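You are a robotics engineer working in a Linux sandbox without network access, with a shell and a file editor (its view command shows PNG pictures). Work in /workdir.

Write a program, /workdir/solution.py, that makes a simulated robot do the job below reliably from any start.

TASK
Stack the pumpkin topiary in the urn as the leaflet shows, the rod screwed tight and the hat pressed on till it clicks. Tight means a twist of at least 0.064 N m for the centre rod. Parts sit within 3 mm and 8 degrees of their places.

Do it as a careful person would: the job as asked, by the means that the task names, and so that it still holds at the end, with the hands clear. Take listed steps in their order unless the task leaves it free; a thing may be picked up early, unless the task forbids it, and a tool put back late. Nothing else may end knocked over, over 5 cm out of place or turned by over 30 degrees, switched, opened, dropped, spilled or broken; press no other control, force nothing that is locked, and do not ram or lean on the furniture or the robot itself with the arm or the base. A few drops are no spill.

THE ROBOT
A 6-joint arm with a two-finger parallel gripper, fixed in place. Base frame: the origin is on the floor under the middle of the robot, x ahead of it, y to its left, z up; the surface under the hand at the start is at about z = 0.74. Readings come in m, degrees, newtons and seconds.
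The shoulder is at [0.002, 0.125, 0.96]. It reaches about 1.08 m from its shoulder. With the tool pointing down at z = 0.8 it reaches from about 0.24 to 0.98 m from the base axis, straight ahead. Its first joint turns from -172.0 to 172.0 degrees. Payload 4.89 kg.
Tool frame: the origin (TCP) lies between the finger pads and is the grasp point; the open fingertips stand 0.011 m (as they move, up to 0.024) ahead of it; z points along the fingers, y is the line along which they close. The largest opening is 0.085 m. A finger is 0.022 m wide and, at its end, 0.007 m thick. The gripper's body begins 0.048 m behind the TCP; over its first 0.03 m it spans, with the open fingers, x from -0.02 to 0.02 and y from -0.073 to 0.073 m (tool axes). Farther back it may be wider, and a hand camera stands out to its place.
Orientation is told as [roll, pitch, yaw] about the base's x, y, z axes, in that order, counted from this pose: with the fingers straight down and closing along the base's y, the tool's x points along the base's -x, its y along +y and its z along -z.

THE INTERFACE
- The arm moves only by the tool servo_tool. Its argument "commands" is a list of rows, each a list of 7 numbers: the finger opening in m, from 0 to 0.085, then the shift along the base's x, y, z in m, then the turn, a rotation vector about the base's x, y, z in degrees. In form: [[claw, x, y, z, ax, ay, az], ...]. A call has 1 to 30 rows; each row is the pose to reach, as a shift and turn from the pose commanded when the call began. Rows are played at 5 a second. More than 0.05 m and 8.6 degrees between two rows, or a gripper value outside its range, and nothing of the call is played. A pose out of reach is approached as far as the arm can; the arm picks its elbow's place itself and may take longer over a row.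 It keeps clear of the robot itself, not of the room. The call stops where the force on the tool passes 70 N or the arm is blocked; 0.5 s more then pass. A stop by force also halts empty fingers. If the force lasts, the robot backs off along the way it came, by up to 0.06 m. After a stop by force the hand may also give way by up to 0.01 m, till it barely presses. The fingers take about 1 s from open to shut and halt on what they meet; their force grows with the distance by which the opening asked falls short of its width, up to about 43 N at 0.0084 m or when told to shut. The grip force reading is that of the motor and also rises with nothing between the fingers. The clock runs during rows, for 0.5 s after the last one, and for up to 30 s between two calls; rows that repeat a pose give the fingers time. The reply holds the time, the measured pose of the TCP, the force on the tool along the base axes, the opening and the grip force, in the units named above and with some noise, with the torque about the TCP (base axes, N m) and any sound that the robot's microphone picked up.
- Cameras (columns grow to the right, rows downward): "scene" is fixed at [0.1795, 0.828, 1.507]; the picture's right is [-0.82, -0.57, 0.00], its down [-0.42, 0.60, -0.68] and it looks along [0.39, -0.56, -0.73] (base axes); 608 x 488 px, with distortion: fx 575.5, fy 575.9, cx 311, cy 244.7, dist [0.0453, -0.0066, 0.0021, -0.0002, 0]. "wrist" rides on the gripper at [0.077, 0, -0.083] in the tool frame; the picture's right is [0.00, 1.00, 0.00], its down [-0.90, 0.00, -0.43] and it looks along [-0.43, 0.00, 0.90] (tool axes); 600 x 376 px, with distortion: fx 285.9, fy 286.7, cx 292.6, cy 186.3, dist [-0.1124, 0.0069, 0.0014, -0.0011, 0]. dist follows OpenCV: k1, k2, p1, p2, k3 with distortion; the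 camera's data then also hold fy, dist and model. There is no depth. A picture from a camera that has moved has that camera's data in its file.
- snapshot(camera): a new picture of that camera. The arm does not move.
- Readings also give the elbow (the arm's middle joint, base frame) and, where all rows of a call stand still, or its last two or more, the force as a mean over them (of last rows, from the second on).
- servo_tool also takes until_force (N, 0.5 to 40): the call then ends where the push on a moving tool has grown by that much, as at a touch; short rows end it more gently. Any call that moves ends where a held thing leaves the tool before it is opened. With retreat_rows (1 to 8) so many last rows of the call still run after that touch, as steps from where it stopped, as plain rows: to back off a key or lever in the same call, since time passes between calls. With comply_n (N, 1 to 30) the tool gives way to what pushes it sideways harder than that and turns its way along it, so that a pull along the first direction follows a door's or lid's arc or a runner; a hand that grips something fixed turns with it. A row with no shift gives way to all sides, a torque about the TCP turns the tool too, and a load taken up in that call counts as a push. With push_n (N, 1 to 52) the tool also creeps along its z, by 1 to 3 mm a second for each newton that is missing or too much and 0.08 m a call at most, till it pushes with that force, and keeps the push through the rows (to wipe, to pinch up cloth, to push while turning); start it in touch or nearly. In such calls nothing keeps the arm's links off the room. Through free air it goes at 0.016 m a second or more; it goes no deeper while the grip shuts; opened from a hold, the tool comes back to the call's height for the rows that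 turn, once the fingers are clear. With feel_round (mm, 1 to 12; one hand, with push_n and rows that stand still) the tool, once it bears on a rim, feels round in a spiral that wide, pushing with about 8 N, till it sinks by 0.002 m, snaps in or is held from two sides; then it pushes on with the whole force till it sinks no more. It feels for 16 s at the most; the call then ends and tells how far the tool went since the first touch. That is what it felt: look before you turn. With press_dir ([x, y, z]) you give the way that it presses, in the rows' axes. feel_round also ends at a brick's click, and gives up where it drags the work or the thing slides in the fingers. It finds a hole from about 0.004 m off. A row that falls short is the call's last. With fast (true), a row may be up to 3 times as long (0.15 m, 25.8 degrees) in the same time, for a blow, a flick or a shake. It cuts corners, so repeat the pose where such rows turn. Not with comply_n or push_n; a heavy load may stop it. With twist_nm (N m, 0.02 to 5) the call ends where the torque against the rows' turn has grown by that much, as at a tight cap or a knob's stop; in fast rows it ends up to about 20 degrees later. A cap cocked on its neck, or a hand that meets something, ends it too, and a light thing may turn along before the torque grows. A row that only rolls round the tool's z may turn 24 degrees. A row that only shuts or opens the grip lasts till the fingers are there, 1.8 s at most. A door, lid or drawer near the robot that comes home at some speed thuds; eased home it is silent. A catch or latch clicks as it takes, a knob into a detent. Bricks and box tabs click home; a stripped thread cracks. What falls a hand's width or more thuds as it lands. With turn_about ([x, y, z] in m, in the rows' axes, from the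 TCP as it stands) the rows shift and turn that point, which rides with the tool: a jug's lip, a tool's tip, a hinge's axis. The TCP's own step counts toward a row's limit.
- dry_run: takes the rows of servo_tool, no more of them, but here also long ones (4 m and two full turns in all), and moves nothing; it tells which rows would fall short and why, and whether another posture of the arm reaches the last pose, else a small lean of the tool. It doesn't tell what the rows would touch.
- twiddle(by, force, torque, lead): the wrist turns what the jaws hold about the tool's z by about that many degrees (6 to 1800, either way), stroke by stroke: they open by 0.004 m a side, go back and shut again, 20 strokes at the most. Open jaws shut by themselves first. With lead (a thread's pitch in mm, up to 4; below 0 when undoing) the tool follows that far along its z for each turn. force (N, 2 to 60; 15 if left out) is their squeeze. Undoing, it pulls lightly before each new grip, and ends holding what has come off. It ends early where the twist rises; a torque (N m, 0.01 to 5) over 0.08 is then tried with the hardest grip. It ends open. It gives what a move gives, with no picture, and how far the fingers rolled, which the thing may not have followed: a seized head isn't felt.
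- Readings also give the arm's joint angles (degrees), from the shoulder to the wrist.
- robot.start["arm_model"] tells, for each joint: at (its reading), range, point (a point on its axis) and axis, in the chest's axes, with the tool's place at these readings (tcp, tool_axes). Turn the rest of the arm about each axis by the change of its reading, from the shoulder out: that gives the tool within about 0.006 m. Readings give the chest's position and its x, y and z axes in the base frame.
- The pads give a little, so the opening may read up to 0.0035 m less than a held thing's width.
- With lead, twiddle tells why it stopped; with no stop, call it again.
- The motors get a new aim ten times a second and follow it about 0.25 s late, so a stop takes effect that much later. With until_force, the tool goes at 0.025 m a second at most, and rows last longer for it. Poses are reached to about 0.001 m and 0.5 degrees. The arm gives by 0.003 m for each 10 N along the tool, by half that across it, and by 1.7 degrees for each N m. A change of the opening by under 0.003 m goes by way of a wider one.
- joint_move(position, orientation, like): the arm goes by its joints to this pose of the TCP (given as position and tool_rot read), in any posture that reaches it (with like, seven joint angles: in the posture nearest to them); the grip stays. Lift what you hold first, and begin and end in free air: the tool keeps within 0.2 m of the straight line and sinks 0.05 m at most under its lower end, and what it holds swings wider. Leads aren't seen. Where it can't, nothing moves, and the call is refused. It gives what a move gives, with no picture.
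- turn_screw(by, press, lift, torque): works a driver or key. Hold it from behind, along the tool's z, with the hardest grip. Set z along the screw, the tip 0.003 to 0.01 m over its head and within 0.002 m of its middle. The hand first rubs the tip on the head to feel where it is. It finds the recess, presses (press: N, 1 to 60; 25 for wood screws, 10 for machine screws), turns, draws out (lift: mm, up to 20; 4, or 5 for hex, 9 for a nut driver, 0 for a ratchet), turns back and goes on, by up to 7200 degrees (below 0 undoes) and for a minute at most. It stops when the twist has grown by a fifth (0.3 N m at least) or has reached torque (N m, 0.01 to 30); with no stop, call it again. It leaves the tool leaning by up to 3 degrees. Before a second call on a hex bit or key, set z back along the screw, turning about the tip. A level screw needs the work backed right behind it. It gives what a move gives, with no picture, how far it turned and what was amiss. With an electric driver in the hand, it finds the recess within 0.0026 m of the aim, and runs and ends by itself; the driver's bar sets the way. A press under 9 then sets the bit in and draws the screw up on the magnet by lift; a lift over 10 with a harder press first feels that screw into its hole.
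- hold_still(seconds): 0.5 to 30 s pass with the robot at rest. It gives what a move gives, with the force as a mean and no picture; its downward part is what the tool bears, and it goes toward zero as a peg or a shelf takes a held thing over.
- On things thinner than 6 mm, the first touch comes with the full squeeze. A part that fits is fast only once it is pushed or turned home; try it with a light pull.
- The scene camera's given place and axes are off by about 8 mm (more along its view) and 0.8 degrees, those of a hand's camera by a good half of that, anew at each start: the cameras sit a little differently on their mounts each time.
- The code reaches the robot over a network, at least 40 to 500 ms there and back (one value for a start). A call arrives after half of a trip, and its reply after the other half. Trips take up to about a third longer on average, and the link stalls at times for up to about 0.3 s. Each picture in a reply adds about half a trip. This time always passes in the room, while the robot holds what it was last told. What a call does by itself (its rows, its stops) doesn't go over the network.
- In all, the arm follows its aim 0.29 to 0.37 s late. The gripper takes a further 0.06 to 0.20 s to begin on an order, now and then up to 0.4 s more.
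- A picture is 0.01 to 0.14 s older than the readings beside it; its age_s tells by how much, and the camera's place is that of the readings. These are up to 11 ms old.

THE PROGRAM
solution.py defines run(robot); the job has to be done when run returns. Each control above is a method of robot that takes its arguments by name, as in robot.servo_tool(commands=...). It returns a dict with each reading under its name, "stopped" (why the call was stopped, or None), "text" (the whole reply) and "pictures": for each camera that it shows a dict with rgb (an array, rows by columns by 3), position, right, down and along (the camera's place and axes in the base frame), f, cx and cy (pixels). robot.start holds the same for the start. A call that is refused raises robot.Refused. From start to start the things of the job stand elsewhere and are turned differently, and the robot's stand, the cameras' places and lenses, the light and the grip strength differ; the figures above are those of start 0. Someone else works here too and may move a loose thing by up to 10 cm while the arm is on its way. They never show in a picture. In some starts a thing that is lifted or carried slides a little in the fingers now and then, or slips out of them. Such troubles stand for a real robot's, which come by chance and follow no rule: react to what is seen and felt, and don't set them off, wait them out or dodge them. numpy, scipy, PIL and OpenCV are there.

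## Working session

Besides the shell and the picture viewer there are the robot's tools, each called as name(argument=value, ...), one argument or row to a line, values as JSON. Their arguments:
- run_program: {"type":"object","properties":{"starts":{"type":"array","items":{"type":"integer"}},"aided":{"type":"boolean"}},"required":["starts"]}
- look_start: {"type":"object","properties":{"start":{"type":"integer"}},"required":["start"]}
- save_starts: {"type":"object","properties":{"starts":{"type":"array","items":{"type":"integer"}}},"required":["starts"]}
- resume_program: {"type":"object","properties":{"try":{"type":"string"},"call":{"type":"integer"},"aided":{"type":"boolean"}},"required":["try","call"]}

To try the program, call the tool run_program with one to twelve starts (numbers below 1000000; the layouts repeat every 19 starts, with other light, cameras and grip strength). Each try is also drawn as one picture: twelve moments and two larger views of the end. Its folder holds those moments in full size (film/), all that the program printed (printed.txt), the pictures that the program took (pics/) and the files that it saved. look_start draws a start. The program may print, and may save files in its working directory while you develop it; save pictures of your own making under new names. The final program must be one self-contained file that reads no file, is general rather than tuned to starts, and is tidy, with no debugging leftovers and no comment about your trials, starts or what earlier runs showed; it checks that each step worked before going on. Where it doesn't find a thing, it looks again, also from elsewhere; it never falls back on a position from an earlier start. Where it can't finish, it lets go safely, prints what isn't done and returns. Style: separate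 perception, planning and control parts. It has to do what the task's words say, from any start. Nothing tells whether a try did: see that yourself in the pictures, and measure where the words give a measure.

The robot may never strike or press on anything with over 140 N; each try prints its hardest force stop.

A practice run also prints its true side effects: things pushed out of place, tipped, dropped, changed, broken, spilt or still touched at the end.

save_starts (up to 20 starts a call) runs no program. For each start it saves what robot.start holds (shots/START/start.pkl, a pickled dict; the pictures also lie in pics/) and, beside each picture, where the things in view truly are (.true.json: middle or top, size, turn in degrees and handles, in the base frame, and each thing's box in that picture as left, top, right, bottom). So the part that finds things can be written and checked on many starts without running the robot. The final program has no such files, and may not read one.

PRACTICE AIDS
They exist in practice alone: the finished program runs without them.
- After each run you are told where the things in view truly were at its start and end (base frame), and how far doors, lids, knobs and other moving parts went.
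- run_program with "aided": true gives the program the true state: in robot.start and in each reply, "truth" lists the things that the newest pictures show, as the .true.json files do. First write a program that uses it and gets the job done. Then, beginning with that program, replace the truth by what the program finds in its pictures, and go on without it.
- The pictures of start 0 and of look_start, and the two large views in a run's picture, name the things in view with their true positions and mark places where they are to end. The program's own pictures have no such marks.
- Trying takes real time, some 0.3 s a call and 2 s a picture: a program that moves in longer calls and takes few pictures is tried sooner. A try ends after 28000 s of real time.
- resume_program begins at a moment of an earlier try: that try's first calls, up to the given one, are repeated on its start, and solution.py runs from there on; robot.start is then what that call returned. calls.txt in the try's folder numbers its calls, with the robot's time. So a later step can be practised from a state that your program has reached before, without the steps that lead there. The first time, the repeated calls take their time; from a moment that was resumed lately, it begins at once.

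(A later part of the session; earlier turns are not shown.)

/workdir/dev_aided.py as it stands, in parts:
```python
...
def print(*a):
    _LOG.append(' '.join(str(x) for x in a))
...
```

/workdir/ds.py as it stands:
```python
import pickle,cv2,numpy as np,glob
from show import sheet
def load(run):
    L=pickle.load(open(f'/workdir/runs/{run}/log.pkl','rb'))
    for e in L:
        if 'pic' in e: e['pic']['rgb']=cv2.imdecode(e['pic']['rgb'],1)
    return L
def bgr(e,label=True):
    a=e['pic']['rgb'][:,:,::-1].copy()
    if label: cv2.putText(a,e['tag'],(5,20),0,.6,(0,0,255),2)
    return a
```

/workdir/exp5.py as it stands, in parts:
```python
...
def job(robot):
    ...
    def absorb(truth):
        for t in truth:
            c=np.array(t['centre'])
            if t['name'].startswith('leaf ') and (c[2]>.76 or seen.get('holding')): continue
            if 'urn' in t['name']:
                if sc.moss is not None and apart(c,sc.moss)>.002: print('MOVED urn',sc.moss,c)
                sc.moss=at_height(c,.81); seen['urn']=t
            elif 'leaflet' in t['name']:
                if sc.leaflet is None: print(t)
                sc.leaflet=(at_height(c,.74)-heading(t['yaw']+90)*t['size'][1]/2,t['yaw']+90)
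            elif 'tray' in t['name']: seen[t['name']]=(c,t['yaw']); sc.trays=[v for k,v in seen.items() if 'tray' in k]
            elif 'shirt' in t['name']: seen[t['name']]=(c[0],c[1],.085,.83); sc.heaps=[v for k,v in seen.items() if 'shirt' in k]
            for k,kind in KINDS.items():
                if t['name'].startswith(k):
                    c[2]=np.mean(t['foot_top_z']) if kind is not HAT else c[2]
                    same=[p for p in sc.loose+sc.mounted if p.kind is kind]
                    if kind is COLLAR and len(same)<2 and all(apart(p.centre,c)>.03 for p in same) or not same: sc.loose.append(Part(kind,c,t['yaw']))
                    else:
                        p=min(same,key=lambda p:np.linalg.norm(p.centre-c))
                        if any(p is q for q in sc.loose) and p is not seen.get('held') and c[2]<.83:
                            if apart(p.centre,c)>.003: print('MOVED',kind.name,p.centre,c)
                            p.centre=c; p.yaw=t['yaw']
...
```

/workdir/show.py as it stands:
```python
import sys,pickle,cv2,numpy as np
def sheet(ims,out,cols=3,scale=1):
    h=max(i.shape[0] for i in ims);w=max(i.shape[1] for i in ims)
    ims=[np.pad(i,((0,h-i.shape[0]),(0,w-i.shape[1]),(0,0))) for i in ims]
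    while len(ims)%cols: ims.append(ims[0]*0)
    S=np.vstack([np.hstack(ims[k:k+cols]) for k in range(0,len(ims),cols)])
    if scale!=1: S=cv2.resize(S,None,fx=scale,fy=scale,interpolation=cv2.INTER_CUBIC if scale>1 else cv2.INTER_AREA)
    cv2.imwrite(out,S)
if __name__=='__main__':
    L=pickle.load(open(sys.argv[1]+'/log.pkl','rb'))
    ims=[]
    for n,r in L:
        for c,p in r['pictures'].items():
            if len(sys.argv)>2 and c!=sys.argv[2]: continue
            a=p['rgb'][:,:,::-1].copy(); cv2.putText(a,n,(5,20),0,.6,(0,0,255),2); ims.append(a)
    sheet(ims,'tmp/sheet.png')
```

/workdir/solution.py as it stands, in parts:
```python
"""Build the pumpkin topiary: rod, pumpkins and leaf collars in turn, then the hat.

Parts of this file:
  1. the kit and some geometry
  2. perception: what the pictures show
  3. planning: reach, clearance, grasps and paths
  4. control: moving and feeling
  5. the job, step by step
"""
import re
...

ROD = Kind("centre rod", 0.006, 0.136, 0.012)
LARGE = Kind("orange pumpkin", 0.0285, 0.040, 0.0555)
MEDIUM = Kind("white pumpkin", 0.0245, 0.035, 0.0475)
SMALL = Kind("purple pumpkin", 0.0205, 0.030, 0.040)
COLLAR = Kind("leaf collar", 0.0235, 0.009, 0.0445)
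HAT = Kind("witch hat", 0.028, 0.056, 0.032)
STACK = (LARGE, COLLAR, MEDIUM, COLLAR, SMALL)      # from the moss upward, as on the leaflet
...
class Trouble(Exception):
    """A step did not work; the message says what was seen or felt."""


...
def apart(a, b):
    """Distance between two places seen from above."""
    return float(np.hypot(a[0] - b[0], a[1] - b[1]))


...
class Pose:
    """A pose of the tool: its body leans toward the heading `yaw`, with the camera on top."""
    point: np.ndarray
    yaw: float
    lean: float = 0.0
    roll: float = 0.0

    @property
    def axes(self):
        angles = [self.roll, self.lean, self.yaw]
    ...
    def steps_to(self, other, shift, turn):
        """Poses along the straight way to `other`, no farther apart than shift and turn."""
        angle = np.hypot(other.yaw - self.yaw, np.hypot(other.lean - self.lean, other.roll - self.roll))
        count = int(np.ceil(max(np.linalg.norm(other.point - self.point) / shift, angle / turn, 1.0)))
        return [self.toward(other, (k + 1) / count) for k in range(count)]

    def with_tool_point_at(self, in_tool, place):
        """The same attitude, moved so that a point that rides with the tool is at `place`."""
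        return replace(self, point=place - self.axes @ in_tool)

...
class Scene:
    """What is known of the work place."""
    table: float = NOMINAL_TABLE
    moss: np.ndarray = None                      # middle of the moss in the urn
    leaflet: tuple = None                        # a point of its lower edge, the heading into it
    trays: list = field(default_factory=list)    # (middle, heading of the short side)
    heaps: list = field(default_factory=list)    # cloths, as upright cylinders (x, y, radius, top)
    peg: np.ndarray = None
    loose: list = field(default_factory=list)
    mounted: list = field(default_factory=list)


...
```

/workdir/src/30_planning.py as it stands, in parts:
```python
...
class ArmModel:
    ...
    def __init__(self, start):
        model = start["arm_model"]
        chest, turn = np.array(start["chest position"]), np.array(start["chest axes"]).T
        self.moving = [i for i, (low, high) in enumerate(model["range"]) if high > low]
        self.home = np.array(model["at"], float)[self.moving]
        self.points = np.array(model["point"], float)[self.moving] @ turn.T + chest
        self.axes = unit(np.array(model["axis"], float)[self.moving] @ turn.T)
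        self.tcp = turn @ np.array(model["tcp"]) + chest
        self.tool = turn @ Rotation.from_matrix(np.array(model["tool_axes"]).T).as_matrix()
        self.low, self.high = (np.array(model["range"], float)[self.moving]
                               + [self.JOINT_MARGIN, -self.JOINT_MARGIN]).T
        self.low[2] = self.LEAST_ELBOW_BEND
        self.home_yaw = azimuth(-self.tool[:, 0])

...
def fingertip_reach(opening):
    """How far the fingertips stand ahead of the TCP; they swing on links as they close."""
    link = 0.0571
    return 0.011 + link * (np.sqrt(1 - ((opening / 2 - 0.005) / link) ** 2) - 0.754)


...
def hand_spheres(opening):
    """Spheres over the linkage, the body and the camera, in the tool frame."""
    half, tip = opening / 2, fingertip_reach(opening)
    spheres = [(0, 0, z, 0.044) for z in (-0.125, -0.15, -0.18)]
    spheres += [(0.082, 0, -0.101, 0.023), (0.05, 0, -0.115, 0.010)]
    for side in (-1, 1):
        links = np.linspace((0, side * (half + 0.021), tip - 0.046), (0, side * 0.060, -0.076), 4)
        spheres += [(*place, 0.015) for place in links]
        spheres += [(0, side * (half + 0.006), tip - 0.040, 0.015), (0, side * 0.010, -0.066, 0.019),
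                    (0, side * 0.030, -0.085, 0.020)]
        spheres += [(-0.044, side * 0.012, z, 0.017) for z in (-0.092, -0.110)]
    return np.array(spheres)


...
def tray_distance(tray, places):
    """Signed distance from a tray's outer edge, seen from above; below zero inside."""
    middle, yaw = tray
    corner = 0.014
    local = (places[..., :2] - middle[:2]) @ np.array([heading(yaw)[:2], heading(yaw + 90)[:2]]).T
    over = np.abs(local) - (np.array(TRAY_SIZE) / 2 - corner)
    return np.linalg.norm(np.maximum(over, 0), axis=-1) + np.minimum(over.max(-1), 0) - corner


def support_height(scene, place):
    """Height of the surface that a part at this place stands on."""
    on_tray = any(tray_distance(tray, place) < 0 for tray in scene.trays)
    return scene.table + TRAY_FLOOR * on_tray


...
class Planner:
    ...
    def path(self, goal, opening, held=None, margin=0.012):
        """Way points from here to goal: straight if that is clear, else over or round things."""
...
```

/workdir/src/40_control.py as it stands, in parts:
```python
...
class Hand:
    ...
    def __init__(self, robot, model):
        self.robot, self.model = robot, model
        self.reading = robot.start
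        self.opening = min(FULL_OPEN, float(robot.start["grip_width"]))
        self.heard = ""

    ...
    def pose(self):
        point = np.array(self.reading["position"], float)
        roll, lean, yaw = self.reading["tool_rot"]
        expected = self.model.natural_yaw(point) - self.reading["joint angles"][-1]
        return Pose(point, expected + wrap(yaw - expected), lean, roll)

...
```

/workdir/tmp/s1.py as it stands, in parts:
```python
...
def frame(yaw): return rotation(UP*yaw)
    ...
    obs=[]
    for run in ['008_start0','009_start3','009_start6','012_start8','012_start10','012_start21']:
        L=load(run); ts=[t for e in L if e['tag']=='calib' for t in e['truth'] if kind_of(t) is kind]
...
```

View /workdir/tmp/a.png

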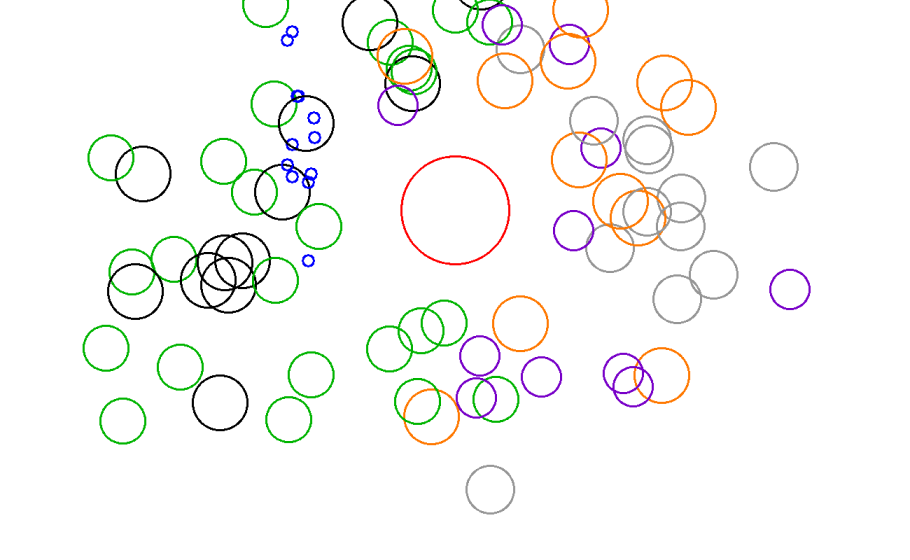

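View /workdir/tmp/b.png

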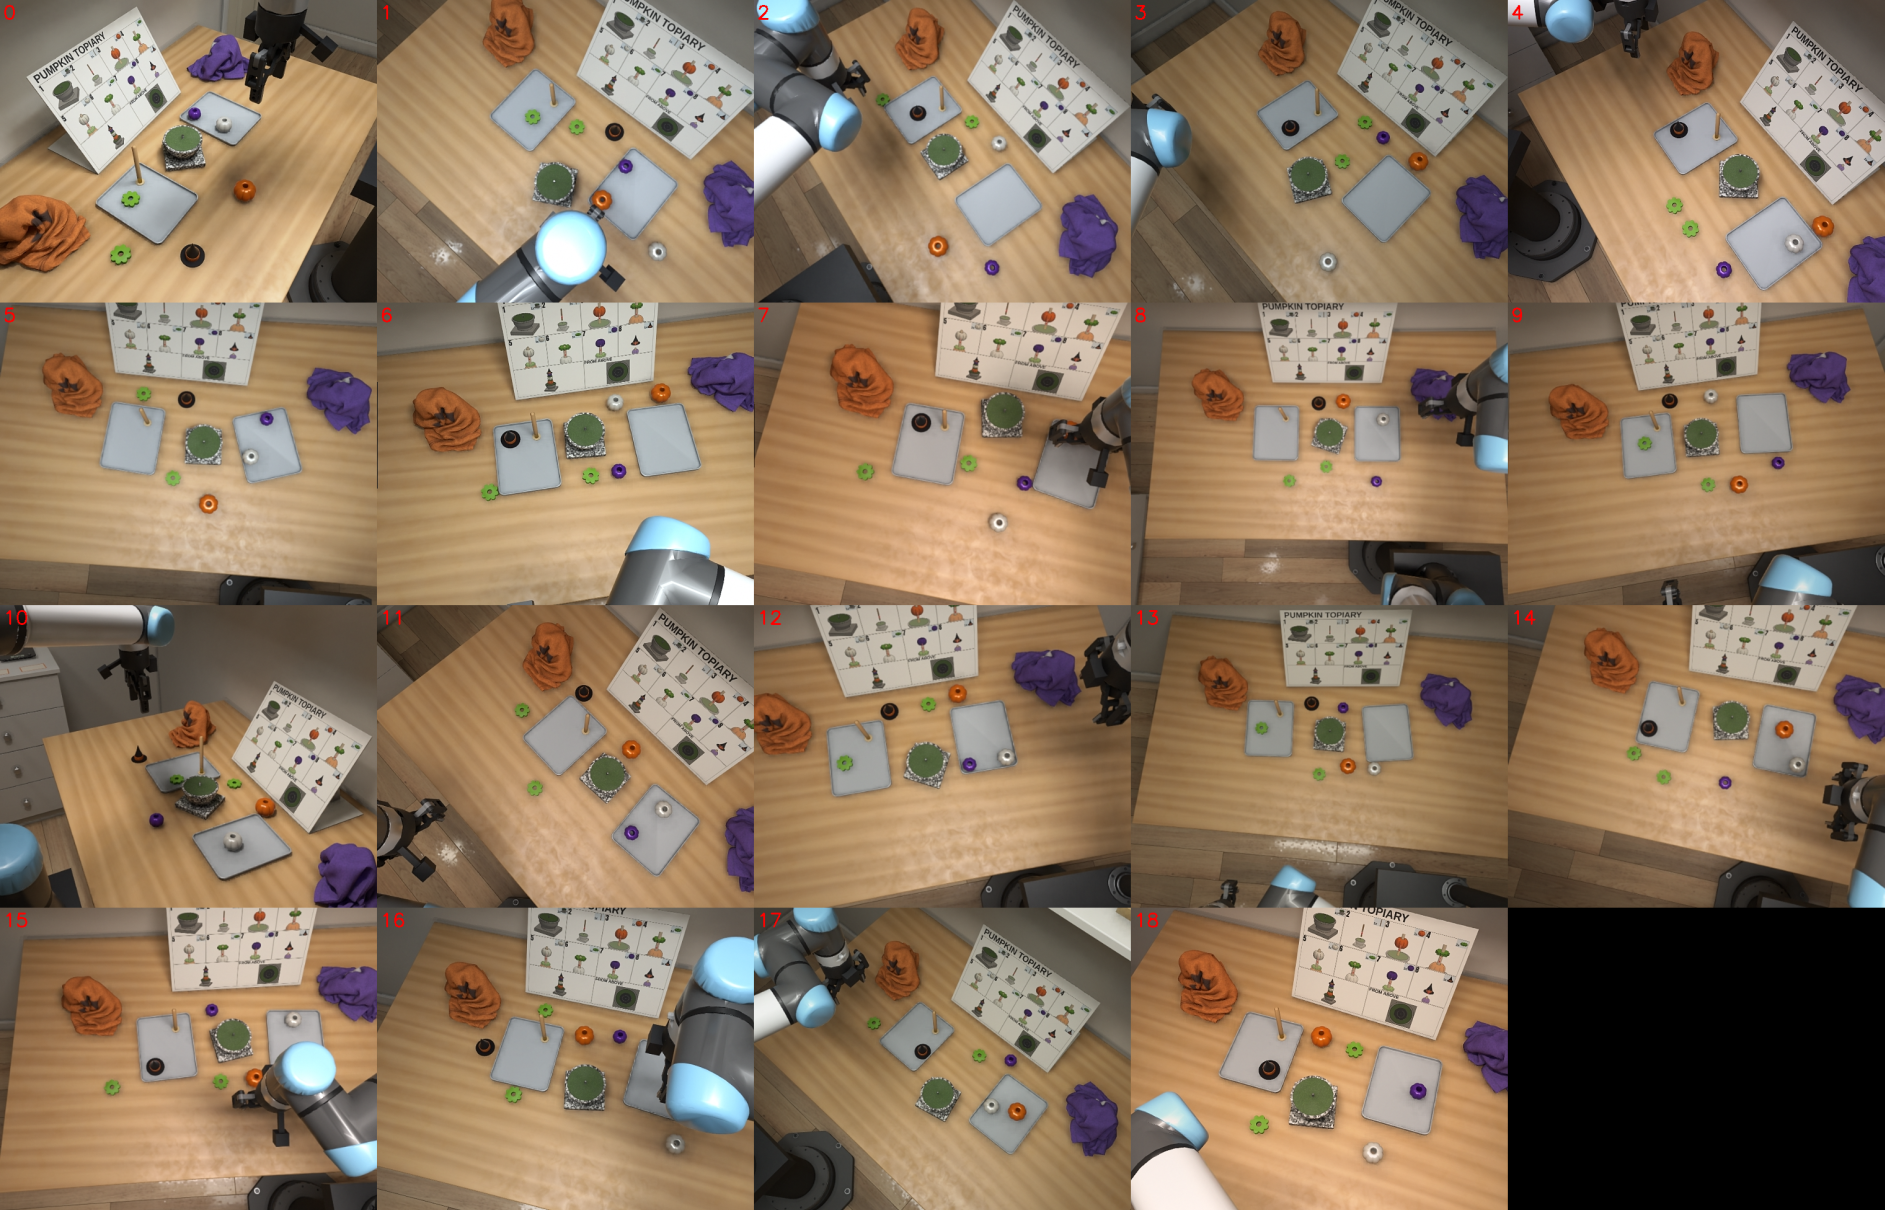

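```bash
cd /workdir && cp src/10_common.py tmp/10_common_v1.py && cp src/30_planning.py tmp/30_planning_v1.py && cp src/40_control.py tmp/40_control_v1.py && cat > src/10_common.py <<'EOF'
"""Build the pumpkin topiary: rod, pumpkins and leaf collars in turn, then the hat.

Parts of this file:
  1. the kit, the hand and some geometry
  2. perception: what the pictures show
  3. planning: reach, clearance, grasps and paths
  4. control: moving and feeling
  5. the job, step by step
"""
import re
from dataclasses import dataclass, field, replace
from functools import cached_property, lru_cache

import cv2
import numpy as np
from scipy import ndimage, optimize
from scipy.spatial.transform import Rotation

# =============================================================================
# 1. The kit, the hand and some geometry (m, degrees, N)
# =============================================================================


@dataclass(frozen=True)
class Kind:
    """A kind of thing on the table."""
    name: str
    colour: str
    radius: float
    height: float
    grip: float = 0.0    # width between the pads when it is held


ROD = Kind("centre rod", "wood", 0.006, 0.136, 0.012)
LARGE = Kind("orange pumpkin", "orange", 0.0287, 0.040, 0.0555)
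MEDIUM = Kind("white pumpkin", "grey", 0.0248, 0.035, 0.0475)
SMALL = Kind("purple pumpkin", "purple", 0.0208, 0.030, 0.040)
COLLAR = Kind("leaf collar", "leaf", 0.0239, 0.009, 0.0445)
HAT = Kind("witch hat", "black", 0.028, 0.056, 0.032)
MOSS = Kind("moss in the urn", "moss", 0.0474, 0.0)
TRAY = Kind("tray", "grey", 0.135, 0.0)
LEAFLET = Kind("leaflet", "grey", 0.21, 0.0)

PUMPKINS = (LARGE, MEDIUM, SMALL)
STACK = (LARGE, COLLAR, MEDIUM, COLLAR, SMALL)      # from the moss upward, as on the leaflet
KIT = (ROD, *STACK, HAT)
LOBE = 45.0                                         # pumpkins and collars have eight lobes
BORE_RADIUS = 0.007

NOMINAL_TABLE = 0.74
URN_RADIUS, MOSS_HEIGHT, STUD_HEIGHT = 0.055, 0.070, 0.012
PLINTH_REACH, PLINTH_HEIGHT = 0.076, 0.018
TRAY_SIZE, TRAY_CORNER, TRAY_FLOOR, TRAY_RIM = (0.17, 0.21), 0.014, 0.004, 0.012
PEG_FOOT, PEG_TOP = 0.006, 0.024                    # the rod waits on a peg on one of the trays
LEAFLET_LEAN, LEAFLET_HEIGHT = 30.0, 0.265
CLOTH_HEIGHT = 0.125
THREAD_PITCH_MM = 1.0

FULL_OPEN, PAD_WIDTH = 0.085, 0.022
CAMERA_IN_TOOL = np.array([0.077, 0.0, -0.083])
CAMERA_PITCH = 25.5      # with this lean of the tool the hand camera looks straight down
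THREADING_LEAN = 27.0    # with this lean the rod passes between the palm and the camera
UP = np.array([0.0, 0.0, 1.0])
TOOL_DOWN = np.diag([-1.0, 1.0, -1.0])


class Trouble(Exception):
    """A step did not work; the message says what was seen or felt."""


def rotation(vector_deg):
    return Rotation.from_rotvec(vector_deg, degrees=True).as_matrix()


def rotation_vector(matrix):
    return Rotation.from_matrix(matrix).as_rotvec(degrees=True)


def turn_between(a, b):
    """The least turn that takes the unit vector a to b."""
    cross = np.cross(a, b)
    return rotation(unit(cross) * np.degrees(np.arctan2(np.linalg.norm(cross), a @ b)))


def heading(angle):
    angle = np.radians(angle)
    return np.stack([np.cos(angle), np.sin(angle), np.zeros_like(angle)], -1)


def azimuth(vector):
    return float(np.degrees(np.arctan2(vector[1], vector[0])))


def wrap(angle, period=360.0):
    return (angle + period / 2) % period - period / 2


def unit(vector):
    return vector / np.maximum(np.linalg.norm(vector, axis=-1, keepdims=True), 1e-12)


def apart(a, b):
    """Distance between two places seen from above."""
    return float(np.hypot(a[0] - b[0], a[1] - b[1]))


def at_height(point, z):
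    return np.array([point[0], point[1], z])


@dataclass(frozen=True, eq=False)
class Thing:
    """A thing and its place; its own z is its axis, its own x points between two lobes."""
    kind: Kind
    centre: np.ndarray
    frame: np.ndarray = field(default_factory=lambda: np.eye(3))

    @property
    def axis(self):
        return self.frame[:, 2]

    @property
    def yaw(self):
        return azimuth(self.frame[:, 0])

    @property
    def tilt(self):
        return float(np.degrees(np.arccos(np.clip(self.axis[2], -1, 1))))

    @property
    def foot(self):
        return self.centre - self.axis * self.kind.height / 2

    @property
    def top(self):
        return self.centre + self.axis * self.kind.height / 2

    def moved(self, shift, turn=np.zeros(3)):
        return Thing(self.kind, self.centre + shift, rotation(turn) @ self.frame)

    def to_own(self, place):
        return (place - self.centre) @ self.frame

    def to_base(self, own):
        return self.centre + own @ self.frame.T


@dataclass(frozen=True, eq=False)
class Pose:
    """A pose of the tool: its body leans toward the heading `yaw`, with the camera on top."""
    point: np.ndarray
    yaw: float
    lean: float = 0.0
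    roll: float = 0.0

    @cached_property
    def axes(self):
        angles = [self.roll, self.lean, self.yaw]
        return Rotation.from_euler("xyz", angles, degrees=True).as_matrix() @ TOOL_DOWN

    def shifted(self, shift):
        return replace(self, point=self.point + shift)

    def raised(self, rise):
        return self.shifted(rise * UP)

    def turned(self, turn, pivot):
        """The pose after a turn, given as a matrix, about a place."""
        roll, lean, yaw = Rotation.from_matrix(turn @ self.axes @ TOOL_DOWN).as_euler("xyz", degrees=True)
        return Pose(pivot + turn @ (self.point - pivot), self.yaw + wrap(yaw - self.yaw), lean, roll)

    def toward(self, other, share):
        def mix(a, b):
            return a + share * (b - a)
        return Pose(mix(self.point, other.point), mix(self.yaw, other.yaw),
                    mix(self.lean, other.lean), mix(self.roll, other.roll))

    def steps_to(self, other, shift, turn):
        """Poses along the straight way to `other`, no farther apart than shift and turn."""
        angle = np.hypot(other.yaw - self.yaw, np.hypot(other.lean - self.lean, other.roll - self.roll))
        count = int(np.ceil(max(np.linalg.norm(other.point - self.point) / shift, angle / turn, 1.0)))
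        return [self.toward(other, (k + 1) / count) for k in range(count)]

    def with_tool_point_at(self, in_tool, place):
        """The same attitude, moved so that a point that rides with the tool is at `place`."""
        return replace(self, point=place - self.axes @ in_tool)

    def to_tool(self, place):
        return (place - self.point) @ self.axes

    def to_base(self, in_tool):
        return self.point + in_tool @ self.axes.T

    def holding(self, thing):
        """The thing in the tool's frame."""
        return Thing(thing.kind, self.to_tool(thing.centre), self.axes.T @ thing.frame)

    def carrying(self, held):
        """A held thing in the base frame."""
        return Thing(held.kind, self.to_base(held.centre), self.axes @ held.frame)

    def placed(self, spheres):
        return np.c_[self.to_base(spheres[:, :3]), spheres[:, 3]]


@dataclass
class Scene:
    """What is known of the work place."""
    table: float = NOMINAL_TABLE
    moss: np.ndarray = None                      # middle of the moss in the urn
    leaflet: Thing = None                        # middle of its lower edge; its x points into it
    trays: list = field(default_factory=list)
    heaps: list = field(default_factory=list)    # cloths, as upright cylinders (x, y, radius, top)
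    peg: np.ndarray = None
    loose: list = field(default_factory=list)
    mounted: list = field(default_factory=list)

    def support(self, place):
        """Height of the surface that a part at this place stands on."""
        return self.table + TRAY_FLOOR * any(tray_distance(tray, place) < 0 for tray in self.trays)


def tray_distance(tray, places):
    """Signed distance from a tray's outer edge, seen from above; below zero inside."""
    over = np.abs(tray.to_own(places)[..., :2]) - (np.array(TRAY_SIZE) / 2 - TRAY_CORNER)
    return np.linalg.norm(np.maximum(over, 0), axis=-1) + np.minimum(over.max(-1), 0) - TRAY_CORNER


def fingertip_reach(opening):
    """How far the fingertips stand ahead of the TCP; they swing on links as they close."""
    link = 0.0571
    return 0.011 + link * (np.sqrt(1 - ((opening / 2 - 0.005) / link) ** 2) - 0.754)


def finger_spheres(opening):
    """Small spheres (x, y, z, radius) over the two fingers, in the tool frame."""
    half, tip = opening / 2, fingertip_reach(opening)
    outline = [(0.001, 0.001), (0.006, 0.001), (0.012, 0.007), (0.012, 0.016), (0.012, 0.026)]
    return np.array([(x, side * (half + out), tip - back, 0.001) for side in (-1, 1)
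                     for x in (-0.010, -0.005, 0.0, 0.005, 0.010) for out, back in outline])


def hand_spheres(opening):
    """Spheres over the linkage, the body and the camera, in the tool frame."""
    half, tip = opening / 2, fingertip_reach(opening)
    spheres = [(0, 0, z, 0.044) for z in (-0.125, -0.15, -0.18)]
    spheres += [(0.082, 0, -0.101, 0.023), (0.05, 0, -0.115, 0.010)]
    for side in (-1, 1):
        links = np.linspace((0, side * (half + 0.021), tip - 0.046), (0, side * 0.060, -0.076), 4)
        spheres += [(*place, 0.015) for place in links]
        spheres += [(0, side * (half + 0.006), tip - 0.040, 0.015), (0, side * 0.010, -0.066, 0.019),
                    (0, side * 0.030, -0.085, 0.020)]
        spheres += [(-0.044, side * 0.012, z, 0.017) for z in (-0.092, -0.110)]
    return np.array(spheres)


def finger_hulls(opening):
    """Corners of convex bodies round each finger and its links, in the tool frame."""
    half, tip = opening / 2, fingertip_reach(opening)
    finger = [(half - 0.001, tip + 0.001), (half + 0.008, tip + 0.001), (half + 0.014, tip - 0.005),
              (half + 0.014, tip - 0.045), (half - 0.001, tip - 0.045)]
    links = [(half - 0.007, tip - 0.034), (half + 0.028, tip - 0.034), (0.078, -0.070), (0.0, -0.070), (0.0, -0.062)]
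    return [np.array([(x, side * y, z) for y, z in outline for x in (-depth, depth)])
            for side in (-1, 1) for outline, depth in ((finger, 0.012), (links, 0.018))]
EOF
cat > src/20_perception.py <<'EOF'


# =============================================================================
# 2. Perception
# =============================================================================

# Colours as log(red / green) and log(blue / green), once the table's wood has set the white balance.
WOOD_TINT = (0.22, -0.33)
TINTS = {"wood": [WOOD_TINT, (0.27, -0.45), (0.16, -0.2)], "grey": [(0.01, -0.02)], "moss": [(-0.16, -0.41)],
         "leaf": [(-0.31, -0.85)], "orange": [(0.70, -1.2), (0.6, -0.65)], "purple": [(0.6, 1.0), (0.3, 0.55)]}
TONE_AXES = np.array([[1 / 3, 1 / 3, 1 / 3], [1, -1, 0], [0, -1, 1]], np.float32)
DARK_LEVEL = 8.0
PUMPKIN_SHAPE = dict(core=0.3, across=0.75, along=0.95, groove=0.17, sharp=0.32, fade=0.4, rim=0.0075, dip=0.001)
HAT_PROFILE = [(0.028, 0.0), (0.028, 0.003), (0.016, 0.003), (0.016, 0.015), (0.0005, 0.056)]
ROD_PROFILE = [(0.005, 0.0), (0.006, 0.004), (0.006, 0.130), (0.0035, 0.136)]


class View:
    """A picture with the place of its camera; `mount` corrects that place in the camera's axes."""

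    def __init__(self, picture, mount=np.zeros(6), hulls=()):
        self.rgb = cv2.GaussianBlur(np.asarray(picture["rgb"], np.float32), (0, 0), 0.6)
        self.focal = np.array([picture["f"], picture.get("fy", picture["f"])], float)
        self.middle = np.array([picture["cx"], picture["cy"]], float)
        self.lens = np.array(picture.get("dist", np.zeros(5)), float)
        self.given_position = np.array(picture["position"], float)
        self.given_axes = Rotation.from_matrix([picture["right"], picture["down"], picture["along"]]).as_matrix()
        self.hulls = hulls
        self.correct(mount)

    def correct(self, mount):
        self.mount = mount
        self.position = self.given_position + mount[:3] @ self.given_axes
        self.axes = rotation(mount[3:]) @ self.given_axes

    def project(self, points):
        local = (points - self.position) @ self.axes.T
        depth = np.maximum(local[..., 2], 1e-3)
        x, y = np.clip(local[..., 0] / depth, -1.8, 1.8), np.clip(local[..., 1] / depth, -1.8, 1.8)
        k1, k2, p1, p2, k3 = self.lens
        r2 = x * x + y * y
        radial = 1 + r2 * (k1 + r2 * (k2 + r2 * k3))
        bent = [x * radial + 2 * p1 * x * y + p2 * (r2 + 2 * x * x),
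                y * radial + 2 * p2 * x * y + p1 * (r2 + 2 * y * y)]
        return np.stack(bent, -1) * self.focal + self.middle

    def line_pixels(self, points, tangents):
        """Where points on lines are in the picture, and the lines' normals there."""
        pixels = self.project(points)
        along = unit(self.project(points + 1e-4 * tangents) - pixels)
        return pixels, np.stack([along[..., 1], -along[..., 0]], -1)

    def aim(self, z):
        """The place at height z in the middle of the picture."""
        return self.position + self.axes[2] * (z - self.position[2]) / min(self.axes[2][2], -0.1)

    @cached_property
    def clear(self):
        """1 where the picture is not covered by the robot's own fingers."""
        mask = np.zeros(self.rgb.shape[:2], np.uint8)
        mask[2:-2, 2:-2] = 1
        for corners in self.hulls:
            cv2.fillConvexPoly(mask, cv2.convexHull(self.project(corners).round().astype(np.int32)), 0)
        return mask.astype(np.float32)

    @cached_property
    def tone(self):
        """Brightness and two tints on a log scale, with the wood at its usual values."""
        tone = np.log(self.rgb + DARK_LEVEL) @ TONE_AXES.T
        some = tone[::3, ::3].reshape(-1, 3)
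        wood = some[(some[:, 0] > 4.2) & (np.abs(some[:, 1:] - WOOD_TINT) < (0.19, 0.2)).all(1)]
        usual = np.median(wood, 0) if len(wood) > 200 else np.array([5.0, *WOOD_TINT])
        return (tone - usual + (0.0, *WOOD_TINT)).astype(np.float32)

    @cached_property
    def colours(self):
        """For each colour's name, 1 where the picture has that colour."""
        tint = self.tone[..., 1:]
        miss = np.array([np.min([np.linalg.norm(tint - np.float32(each), axis=-1) for each in tints], 0)
                         for tints in TINTS.values()])
        masks = {name: miss.argmin(0) == k for k, name in enumerate(TINTS)}
        masks["black"] = (self.tone[..., 0] < -1.0) & (np.linalg.norm(tint - (0.08, -0.05), axis=-1) < 0.27)
        return {name: (mask & (~masks["black"] | (name == "black"))).astype(np.float32)
                for name, mask in masks.items()}

    @cached_property
    def slopes(self):
        """How the tone changes along the columns and along the rows."""
        tone = cv2.GaussianBlur(self.tone * np.float32([1.0, 2.0, 2.0]), (0, 0), 0.8)
        return [cv2.Sobel(tone, cv2.CV_32F, dx, 1 - dx, scale=1 / 4) for dx in (1, 0)]


def sample(image, pixels, method=cv2.INTER_LINEAR):
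    """Values of an image at an array of pixels; zero outside it."""
    flat = pixels.reshape(-1, 2).astype(np.float32)
    rows = np.resize(flat, (-(-len(flat) // 512), 512, 2))
    values = cv2.remap(image, rows, None, method).reshape((-1,) + image.shape[2:])
    return values[:len(flat)].reshape(pixels.shape[:-1] + image.shape[2:])


# ---- What the things look like ----------------------------------------------


@lru_cache(maxsize=None)
def surface(kind):
    """Points on a part's surface, in its own frame."""
    angles = np.arange(0, 360, LOBE / 16 if kind in PUMPKINS else 1.25)[:, None]
    if kind in PUMPKINS:
        shape = PUMPKIN_SHAPE
        latitude = np.radians(np.linspace(-88, 88, 37))
        girth = np.cos(latitude) ** shape["across"]
        groove = shape["groove"] * (1 - np.abs(np.sin(np.radians(4 * angles))) ** shape["sharp"])
        radii = kind.radius * (shape["core"] + (1 - shape["core"]) * girth) * (1 - groove * girth ** shape["fade"])
        heights = kind.height / 2 * np.sign(latitude) * np.abs(np.sin(latitude)) ** shape["along"]
    elif kind is COLLAR:
        radii = np.interp(np.abs(wrap(angles, LOBE)), [0, 7.5, 15, 22.5], [0.0176, 0.0211, 0.0232, kind.radius])
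        heights = np.array([-0.003, kind.height / 2])
    else:
        profile = np.array(HAT_PROFILE if kind is HAT else ROD_PROFILE)
        if kind is HAT:
            profile = np.vstack([profile[:-2], np.linspace(profile[-2], profile[-1], 24)])
        radii, heights = profile[:, 0], profile[:, 1] - kind.height / 2
    return (heading(angles) * radii[..., None] + heights[:, None] * UP).reshape(-1, 3)


def outline(kind, eye, count=96):
    """Evenly spaced points and tangents on a part's outline as an eye sees it, in its own frame."""
    points = surface(kind)
    middle = -0.016 * UP if kind is HAT else np.zeros(3)
    along = unit(middle - eye)
    plane = turn_between(UP, -along)[:, :2]
    flat = (points - eye) @ plane / ((points - eye) @ along)[:, None]
    if kind is ROD:
        order = cv2.convexHull(flat.astype(np.float32), returnPoints=False)[:, 0]
    else:
        sector = (np.arctan2(flat[:, 1], flat[:, 0]) / (2 * np.pi) % 1 * count).astype(int)
        order = np.lexsort((np.hypot(*flat.T), sector))
        order = order[np.append(np.diff(sector[order]) != 0, True)]
    order = np.append(order, order[0])
    length = np.append(0, np.cumsum(np.linalg.norm(np.diff(flat[order], axis=0), axis=1)))
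    even = np.linspace(0, length[-1], count, endpoint=False)
    chosen = np.stack([np.interp(even, length, column) for column in points[order].T], -1)
    flat = (chosen - eye) @ plane / ((chosen - eye) @ along)[:, None]
    return chosen, unit(np.roll(flat, -1, 0) - np.roll(flat, 1, 0)) @ plane.T


def circle(radius, z, count, facing=None, least=0.0):
    """Points and tangents of a level circle; with `facing`, only its side toward that direction."""
    angles = np.arange(count) * 360 / count
    if facing is not None:
        angles = angles[heading(angles) @ facing > least]
    return radius * heading(angles) + z * UP, heading(angles + 90)


def segment(a, b, count):
    return np.linspace(a, b, count), np.tile(unit(np.subtract(b, a)), (count, 1))


def lines_of(thing, view):
    """Points and tangents, in the thing's own frame, of the lines that it shows in a view."""
    kind, eye = thing.kind, thing.to_own(view.position)
    if kind is MOSS:
        lines = [circle(kind.radius, 0.0, 180)]
    elif kind is TRAY:
        x, y = np.array(TRAY_SIZE) / 2
        lines = [segment((side * x, TRAY_CORNER - y, 0), (side * x, y - TRAY_CORNER, 0), 30) for side in (-1, 1)]
        lines += [segment((TRAY_CORNER - x, side * y, 0), (x - TRAY_CORNER, side * y, 0), 25) for side in (-1, 1)]
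    elif kind is LEAFLET:
        slope = 0.08 * np.array([np.tan(np.radians(LEAFLET_LEAN)), 0, 1])
        left, right = np.array([0, kind.radius, 0]), np.array([0, -kind.radius, 0])
        lines = [segment(left, right, 60), segment(left, left + slope, 10), segment(right, right + slope, 10)]
    else:
        lines = [outline(kind, eye)]
        end = np.sign(eye[2])
        if kind is HAT:
            (radius, low), (_, high) = HAT_PROFILE[2:4]
            lines += [circle(radius, high - kind.height / 2, 40, unit(eye), -0.25),
                      circle(radius, low - kind.height / 2, 40, unit(eye), 0.1)]
        elif kind is COLLAR:
            lines.append(circle(BORE_RADIUS, end * kind.height / 2, 24))
        elif kind in PUMPKINS and abs(unit(eye)[2]) > 0.5:
            lines.append(circle(PUMPKIN_SHAPE["rim"], end * (kind.height / 2 - PUMPKIN_SHAPE["dip"]), 32))
    return np.vstack([points for points, _ in lines]), np.vstack([tangents for _, tangents in lines])


# ---- Measuring a thing by its edges -----------------------------------------


def nearest_edges(view, pixels, normals, reach, brightness_counts):
    """Along each normal, how far off the clearest edge is (in pixels) and how far it can be trusted."""
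    offsets = np.arange(-reach - 1, reach + 1.01, 0.25)
    colours = sample(view.rgb, pixels[:, None] + normals[:, None] * offsets[:, None], cv2.INTER_CUBIC)
    tone = colours / (colours.mean(1, keepdims=True) + DARK_LEVEL) @ TONE_AXES.T * (brightness_counts, 2.0, 2.0)
    step = np.linalg.norm(tone[:, 8:] - tone[:, :-8], axis=-1)
    offsets = offsets[4:-4]
    peaks = (step >= np.roll(step, 1, 1)) & (step > np.roll(step, -1, 1))
    peaks[:, [0, -1]] = False
    best = np.argmax(peaks * step * np.exp(-0.7 * (offsets / reach) ** 2), 1)
    strength = (peaks * step)[np.arange(len(best)), best]
    return offsets[best], np.clip((strength - 0.03) / 0.12, 0, 1)


@dataclass
class Measurement:
    thing: Thing
    support: float       # share of the visible lines that the pictures confirm
    visible: float       # share of the lines that are in the pictures


def measure(thing, views, shift_spread, turn_spread=0.0, mount_spread=0.0, reaches=(4, 2.5, 1.5)):
    """Fit a thing's lines to the edges in the views. The spreads tell how far off its place, its
    attitude and the camera's mount may be; a corrected mount is left in the views."""
    spread = np.concatenate([np.broadcast_to(shift_spread, 3), np.broadcast_to(turn_spread, 3),
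                             np.broadcast_to(mount_spread, 6)])
    free, mount = np.flatnonzero(spread), views[0].mount
    brightness_counts = 1.0 if thing.kind in KIT else 0.0

    def posed(values):
        change = np.zeros(12)
        change[free] = values * spread[free]
        if spread[6:].any():
            for view in views:
                view.correct(mount + change[6:])
        return thing.moved(change[:3], change[3:6])

    def misses(values):
        now = posed(values)
        return np.concatenate([np.sum((view.project(now.to_base(own)) - found) * normals, 1)
                               for view, own, found, normals, _ in pairs])

    def residuals(values):
        miss = misses(values)
        softened = np.sign(miss) * np.sqrt(np.log1p((miss / 0.5) ** 2))
        return np.append(0.7 * softened * np.sqrt(trust), values)

    values = np.zeros(len(free))
    for reach in reaches:
        now, pairs, total = posed(values), [], 0
        for view in views:
            own, tangents = lines_of(now, view)
            pixels, normals = view.line_pixels(now.to_base(own), tangents @ now.frame.T)
            shown = sample(view.clear, pixels) > 0.99
            total += len(own)
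            if shown.sum() > 4:
                offsets, trust = nearest_edges(view, pixels[shown], normals[shown], reach, brightness_counts)
                found = pixels[shown] + normals[shown] * offsets[:, None]
                pairs.append((view, own[shown], found, normals[shown], trust))
        if not pairs:
            return Measurement(thing, 0.0, 0.0)
        trust = np.concatenate([pair[-1] for pair in pairs])
        values = optimize.least_squares(residuals, values, max_nfev=10, ftol=1e-4).x
    support = np.mean((np.abs(misses(values)) < 0.8) * np.minimum(1, 2 * trust))
    return Measurement(posed(values), float(support), len(trust) / total)


def edge_agreement(view, pixels, normals):
    """From 0 to 1: how clearly an edge runs through each pixel, square to its normal."""
    dx, dy = (sample(slope, pixels) for slope in view.slopes)
    x, y = normals[..., :1], normals[..., 1:]
    across, along = np.linalg.norm(dx * x + dy * y, axis=-1), np.linalg.norm(dx * y - dy * x, axis=-1)
    excess = np.maximum(across - along, 0)
    return excess / (excess + 0.06 + 0.5 * along) * sample(view.clear, pixels)


def best_match(thing, view, reach, turns=(0.0,)):
    """The thing, shifted on its level by up to `reach` and turned about its axis, to suit a view best."""
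    middle = view.project(thing.centre)
    pixels_per_m = np.array([view.project(thing.centre + 1e-3 * way) - middle for way in np.eye(3)[:2]]) / 1e-3
    steps = np.arange(-reach, reach + 1e-6, 1.2 / np.abs(pixels_per_m).max())
    shifts = np.stack(np.meshgrid(steps, steps), -1).reshape(-1, 2)
    rated = []
    for turn in turns:
        turned = thing.moved(0.0, turn * thing.axis)
        own, tangents = (array[::2] for array in lines_of(turned, view))
        pixels, normals = view.line_pixels(turned.to_base(own), tangents @ turned.frame.T)
        score = edge_agreement(view, pixels + (shifts @ pixels_per_m)[:, None], normals).mean(1)
        rated.append((score.max(), turned.moved(np.append(shifts[score.argmax()], 0.0))))
    return max(rated, key=lambda pair: pair[0])[1]


def colour_share(thing, view):
    """How much of the thing's face has the colour of its kind."""
    own = outline(thing.kind, thing.to_own(view.position), 32)[0]
    middle = -thing.kind.height / 2 * UP if thing.kind is HAT else np.zeros(3)
    pixels = view.project(thing.to_base(middle + np.array([0.72, 0.85])[:, None, None] * (own - middle)))
    clear = sample(view.clear, pixels)
    return float(np.sum(sample(view.colours[thing.kind.colour], pixels) * clear) / max(clear.sum(), 8))
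EOF
cat > lab.py <<'EOF'
exec(open('/workdir/src/10_common.py').read())
exec(open('/workdir/src/20_perception.py').read())
import os,sys,time
if os.path.exists('/workdir/src/21_finding.py'): exec(open('/workdir/src/21_finding.py').read())
from ds import *
RUNS=['008_start0']+[f'009_start{k}' for k in range(1,7)]+[f'012_start{k}' for k in (7,8,9,10,20,21)]
KINDS={'large':LARGE,'medium':MEDIUM,'small':SMALL,'leaf ':COLLAR,'centre':ROD,'witch':HAT}
def kind_of(t): return next((v for k,v in KINDS.items() if t['name'].startswith(k)),None)
def truth_part(t):
    c=np.array(t['centre'],float); k=kind_of(t)
    if not t['tilt']: c[2]=(np.mean(t['foot_top_z']) if t['foot_top_z'][0]>.75 else t['foot_top_z'][0]+k.height/2)
    return Thing(k,c,rotation(UP*t['yaw']))
def shot(k):
    s=pickle.load(open(f'/workdir/shots/{k}/start.pkl','rb'))
    import json
    T=json.load(open(glob.glob(f'/workdir/shots/{k}/**/*scene*.true.json',recursive=True)[0]))
    return s,(T if isinstance(T,list) else T['things'])
MOUNTS=pickle.load(open('/workdir/tmp/mounts.pkl','rb'))
def pose_of(e):
    r=e['reading']; return Pose(np.array(r['position']),r['tool_rot'][2],r['tool_rot'][1],r['tool_rot'][0])
def view_of(e,mount=np.zeros(6)):
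    if e['cam']!='wrist': return View(e['pic'])
    return View(e['pic'],mount,[pose_of(e).to_base(h) for h in finger_hulls(e['reading']['grip_width'])])
def tile(v,thing,size=260,zoom=.72):
    own,_=lines_of(thing,v); px=v.project(thing.to_base(own)); c=(px.max(0)+px.min(0))/2; sc=size/2/(np.ptp(px,axis=0).max()*zoom)
    a=v.rgb[...,::-1].copy(); a[...,2]+=50*(1-v.clear)
    im=cv2.warpAffine(a.clip(0,255).astype(np.uint8),np.array([[sc,0,size/2-sc*c[0]],[0,sc,size/2-sc*c[1]]]),(size,size),flags=cv2.INTER_CUBIC)
    for q in (px-c)*sc+size/2: cv2.circle(im,tuple(q.round().astype(int).tolist()),1,(255,255,0),-1)
    return im
def put(im,s,y=14): cv2.putText(im,s,(3,y),0,.45,(0,255,255),1); return im
np.set_printoptions(precision=4,suppress=True,linewidth=170)
EOF
cat > tmp/t1.py <<'EOF'
exec(open('lab.py').read())
L=load('012_start8'); m=MOUNTS['012_start8'][:6]; ims=[]
for i in (3,14,16,24,31,52,59,36):
    v=view_of(L[i],m); a=v.rgb[...,::-1].copy(); a[...,2]+=70*(1-v.clear); ims.append(a.clip(0,255).astype(np.uint8))
cols={'wood':(80,140,190),'grey':(200,200,200),'moss':(40,100,40),'leaf':(0,255,0),'orange':(0,100,255),'purple':(255,0,150),'black':(0,0,0)}
for i in (3,36,57,0):
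    v=view_of(L[i],m); ims.append(sum(v.colours[n][...,None]*np.array(c) for n,c in cols.items()).astype(np.uint8)[:376,:600])
sheet(ims,'tmp/a.png',4,.78)
EOF
python3 tmp/t1.py
```

```text
(no output)
```

View /workdir/tmp/a.png

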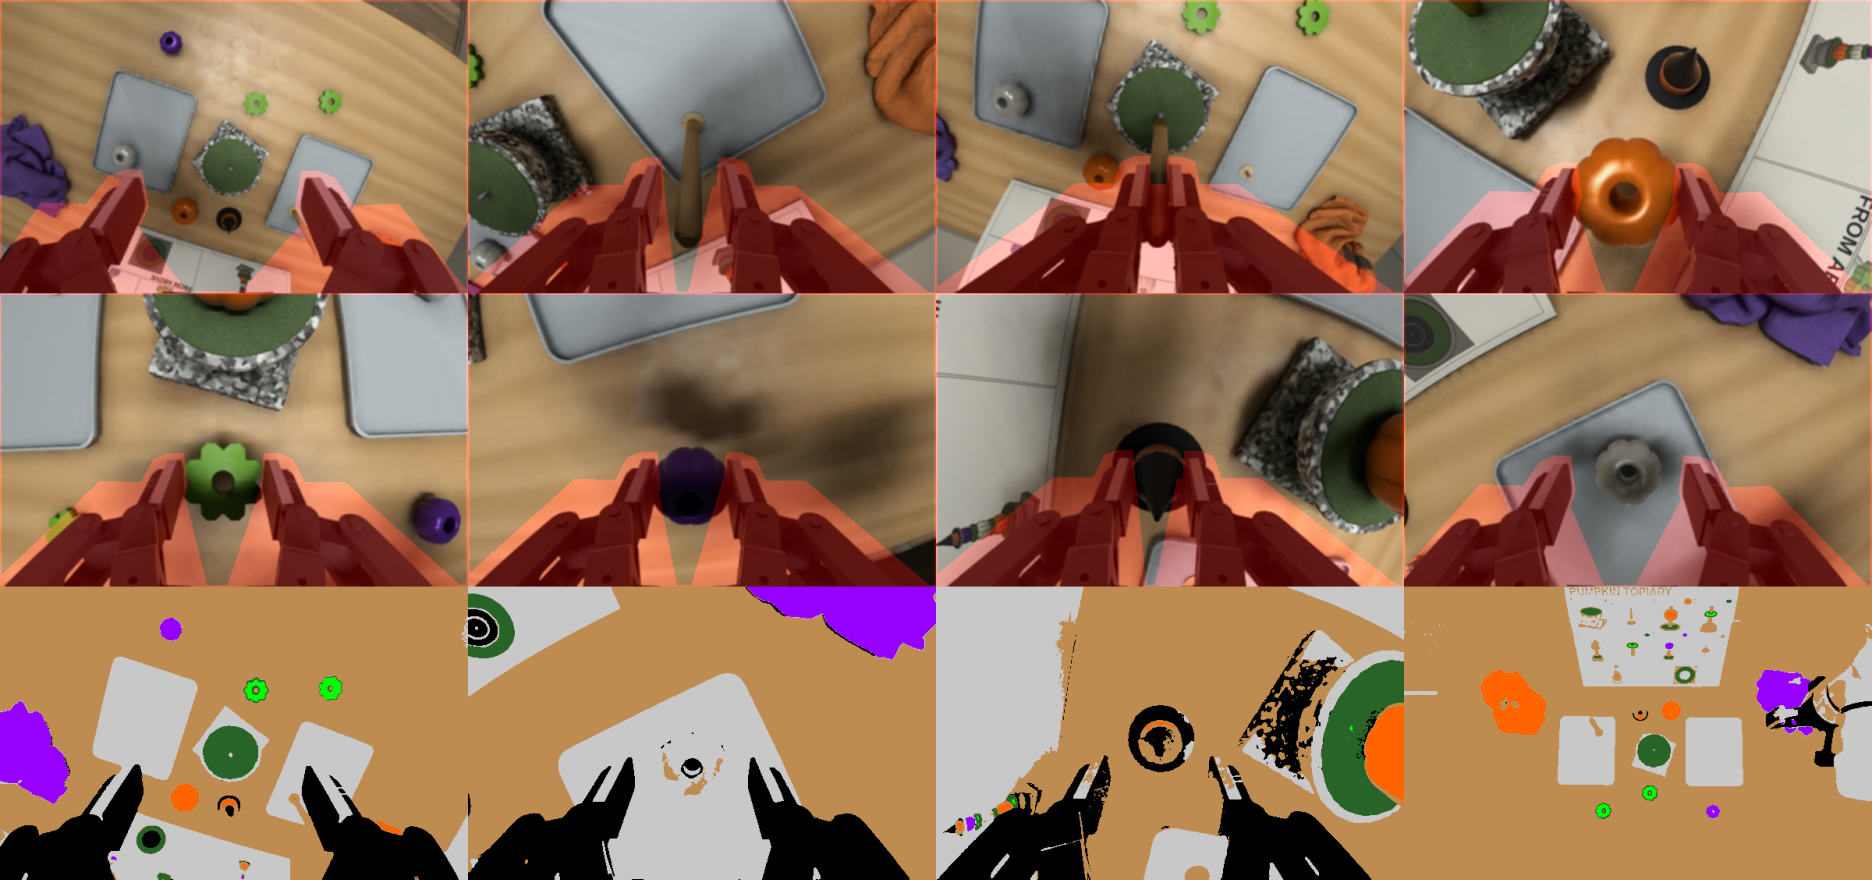

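```bash
cd /workdir && python3 - <<'EOF'
import re
s=open('src/10_common.py').read()
a=s.index('    finger = [(half - 0.001'); 
s=s[:a]+'''    finger = [(half, tip), (half + 0.008, tip), (half + 0.013, tip - 0.006), (half + 0.013, tip - 0.04), (half, tip - 0.04)]
    links = [(half + 0.001, tip - 0.036), (half + 0.022, tip - 0.036), (0.072, -0.066), (0.3 * half + 0.002, -0.07)]
    return [np.array([(x, side * y, z) for y, z in outline for x in (-depth, depth)])
            for side in (-1, 1) for outline, depth in ((finger, 0.0115), (links, 0.016))]
'''
open('src/10_common.py','w').write(s)
s=open('src/20_perception.py').read()
s=s.replace('''(self.tone[..., 0] < -1.0) & (np.linalg.norm(tint - (0.08, -0.05), axis=-1) < 0.27)''','''self.tone[..., 0] < -0.7 - 1.5 * np.linalg.norm(tint - (0.08, -0.05), axis=-1)''')
s=s.replace('''        return {name: (mask & (~masks["black"] | (name == "black"))).astype(np.float32)
                for name, mask in masks.items()}''','''        return {name: mask.astype(np.float32) for name, mask in masks.items()}''')
open('src/20_perception.py','w').write(s)
EOF
python3 tmp/t1.py
cat > tmp/s2.py <<'EOF'
exec(open('lab.py').read())
# shape tuning: sum of robust misses over standing parts in close views
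which=sys.argv[1]
kinds={'p':PUMPKINS,'h':(HAT,),'r':(ROD,)}[which]
obs=[]
for run in ['008_start0','009_start3','009_start5','009_start6','012_start8','012_start10','012_start21']:
    L=load(run)
    for kind in kinds:
        ts=[t for e in L if e['tag']=='calib' for t in e['truth'] if kind_of(t) is kind]
        if not ts: continue
        pt=truth_part(ts[0]); V=[]
        for e in L:
            if e['cam']!='wrist' or e['tag'] in('start','survey') or e['tag'].startswith('lifted'): continue
            if any(kind_of(t) is kind and np.linalg.norm(t['centre']-pt.centre)<.002 for t in e['truth']):
                v=view_of(e,MOUNTS[run][:6]); c=v.project(pt.centre)
                if np.linalg.norm(v.position-pt.centre)<.27 and 60<c[0]<540 and 40<c[1]<(270 if 230<c[0]<340 else 200): V.append(v)
        if V: obs.append([pt,V[-5:]])
    del L
def setp(p):
    surface.cache_clear()
    if which=='p': PUMPKIN_SHAPE.update(dict(zip(PUMPKIN_SHAPE,p)))
    if which=='h': HAT_PROFILE[:]=[(p[0],0),(p[0],p[1]),(p[2],p[3]),(p[4],p[5]),(p[6],p[7])]
    if which=='r': ROD_PROFILE[:]=[(p[0],0),(p[1],.004),(p[1],p[2]),(p[3],p[4])]
p={'p':list(PUMPKIN_SHAPE.values()),'h':[.028,.003,.016,.003,.016,.015,.0005,.056],'r':[.005,.006,.13,.0035,.136]}[which]; p=np.array(p)
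step={'p':[.1,.1,.06,.02,.04,.15,.0004,.001],'h':[.0003,.0007,.0004,.001,.0004,.001,.0003,.001],'r':[.0005,.0002,.001,.0005,.0005]}[which]; step=np.array(step)
def cost(p):
    setp(p); c=[]
    for pt,V in obs:
        for v in V:
            own,t=lines_of(pt,v); px,n=v.line_pixels(pt.to_base(own),t@pt.frame.T); ok=sample(v.clear,px)>.99
            if ok.sum()>4: o,tr=nearest_edges(v,px[ok],n[ok],3,1.); c.append(np.sum(tr*np.exp(-(o/.8)**2))/ok.sum())
    return -np.mean(c)
for it in range(3):
    for o in obs: o[0]=measure(o[0],o[1],(.002,.002,.0002),(0,0,3) if which=='p' else 0).thing
    best=cost(p)
    for k in range(len(p)):
        for sg in (1,-1):
            while True:
                q=p.copy(); q[k]+=sg*step[k]; c=cost(q)
                if c<best-2e-4: best,p=c,q
                else: break
    setp(p); print(best,p.round(5).tolist(),flush=True); step*=.6
ims=[tile(v,pt,200) for pt,V in obs for v in V]
sheet(ims[:27],f'tmp/sh_{which}.png',9)
EOF
(timeout 500 python3 tmp/s2.py p > tmp/p.txt &  timeout 500 python3 tmp/s2.py h; timeout 200 python3 tmp/s2.py r; wait; cat tmp/p.txt); python3 -c "
from ds import *
sheet([cv2.imread(f'tmp/sh_{k}.png') for k in 'phr'],'tmp/b.png',1)"
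```

```text
-0.7055957063495892 [0.028, 0.003, 0.016, 0.005, 0.014, 0.016, 0.0005, 0.056]
-0.7474958625446566 [0.02782, 0.00342, 0.016, 0.005, 0.014, 0.0166, 0.0005, 0.056]
-0.7746752206958671 [0.02771, 0.00367, 0.016, 0.00536, 0.01342, 0.01696, 0.0005, 0.056]
-0.7709997872033986 [0.0055, 0.0058, 0.133, 0.004, 0.136]
-0.7963598003137424 [0.0055, 0.00592, 0.133, 0.004, 0.1363]
-0.8018132633322643 [0.0055, 0.00585, 0.133, 0.004, 0.1363]
-0.5492776948625322 [0.3, 0.75, 0.95, 0.17, 0.36, 0.4, 0.0071, 0.001]
-0.5730459227441382 [0.3, 0.75, 0.95, 0.17, 0.384, 0.67, 0.0071, 0.001]
-0.5804985329995299 [0.3, 0.75, 0.95, 0.17, 0.3696, 0.67, 0.0071, 0.001]
```

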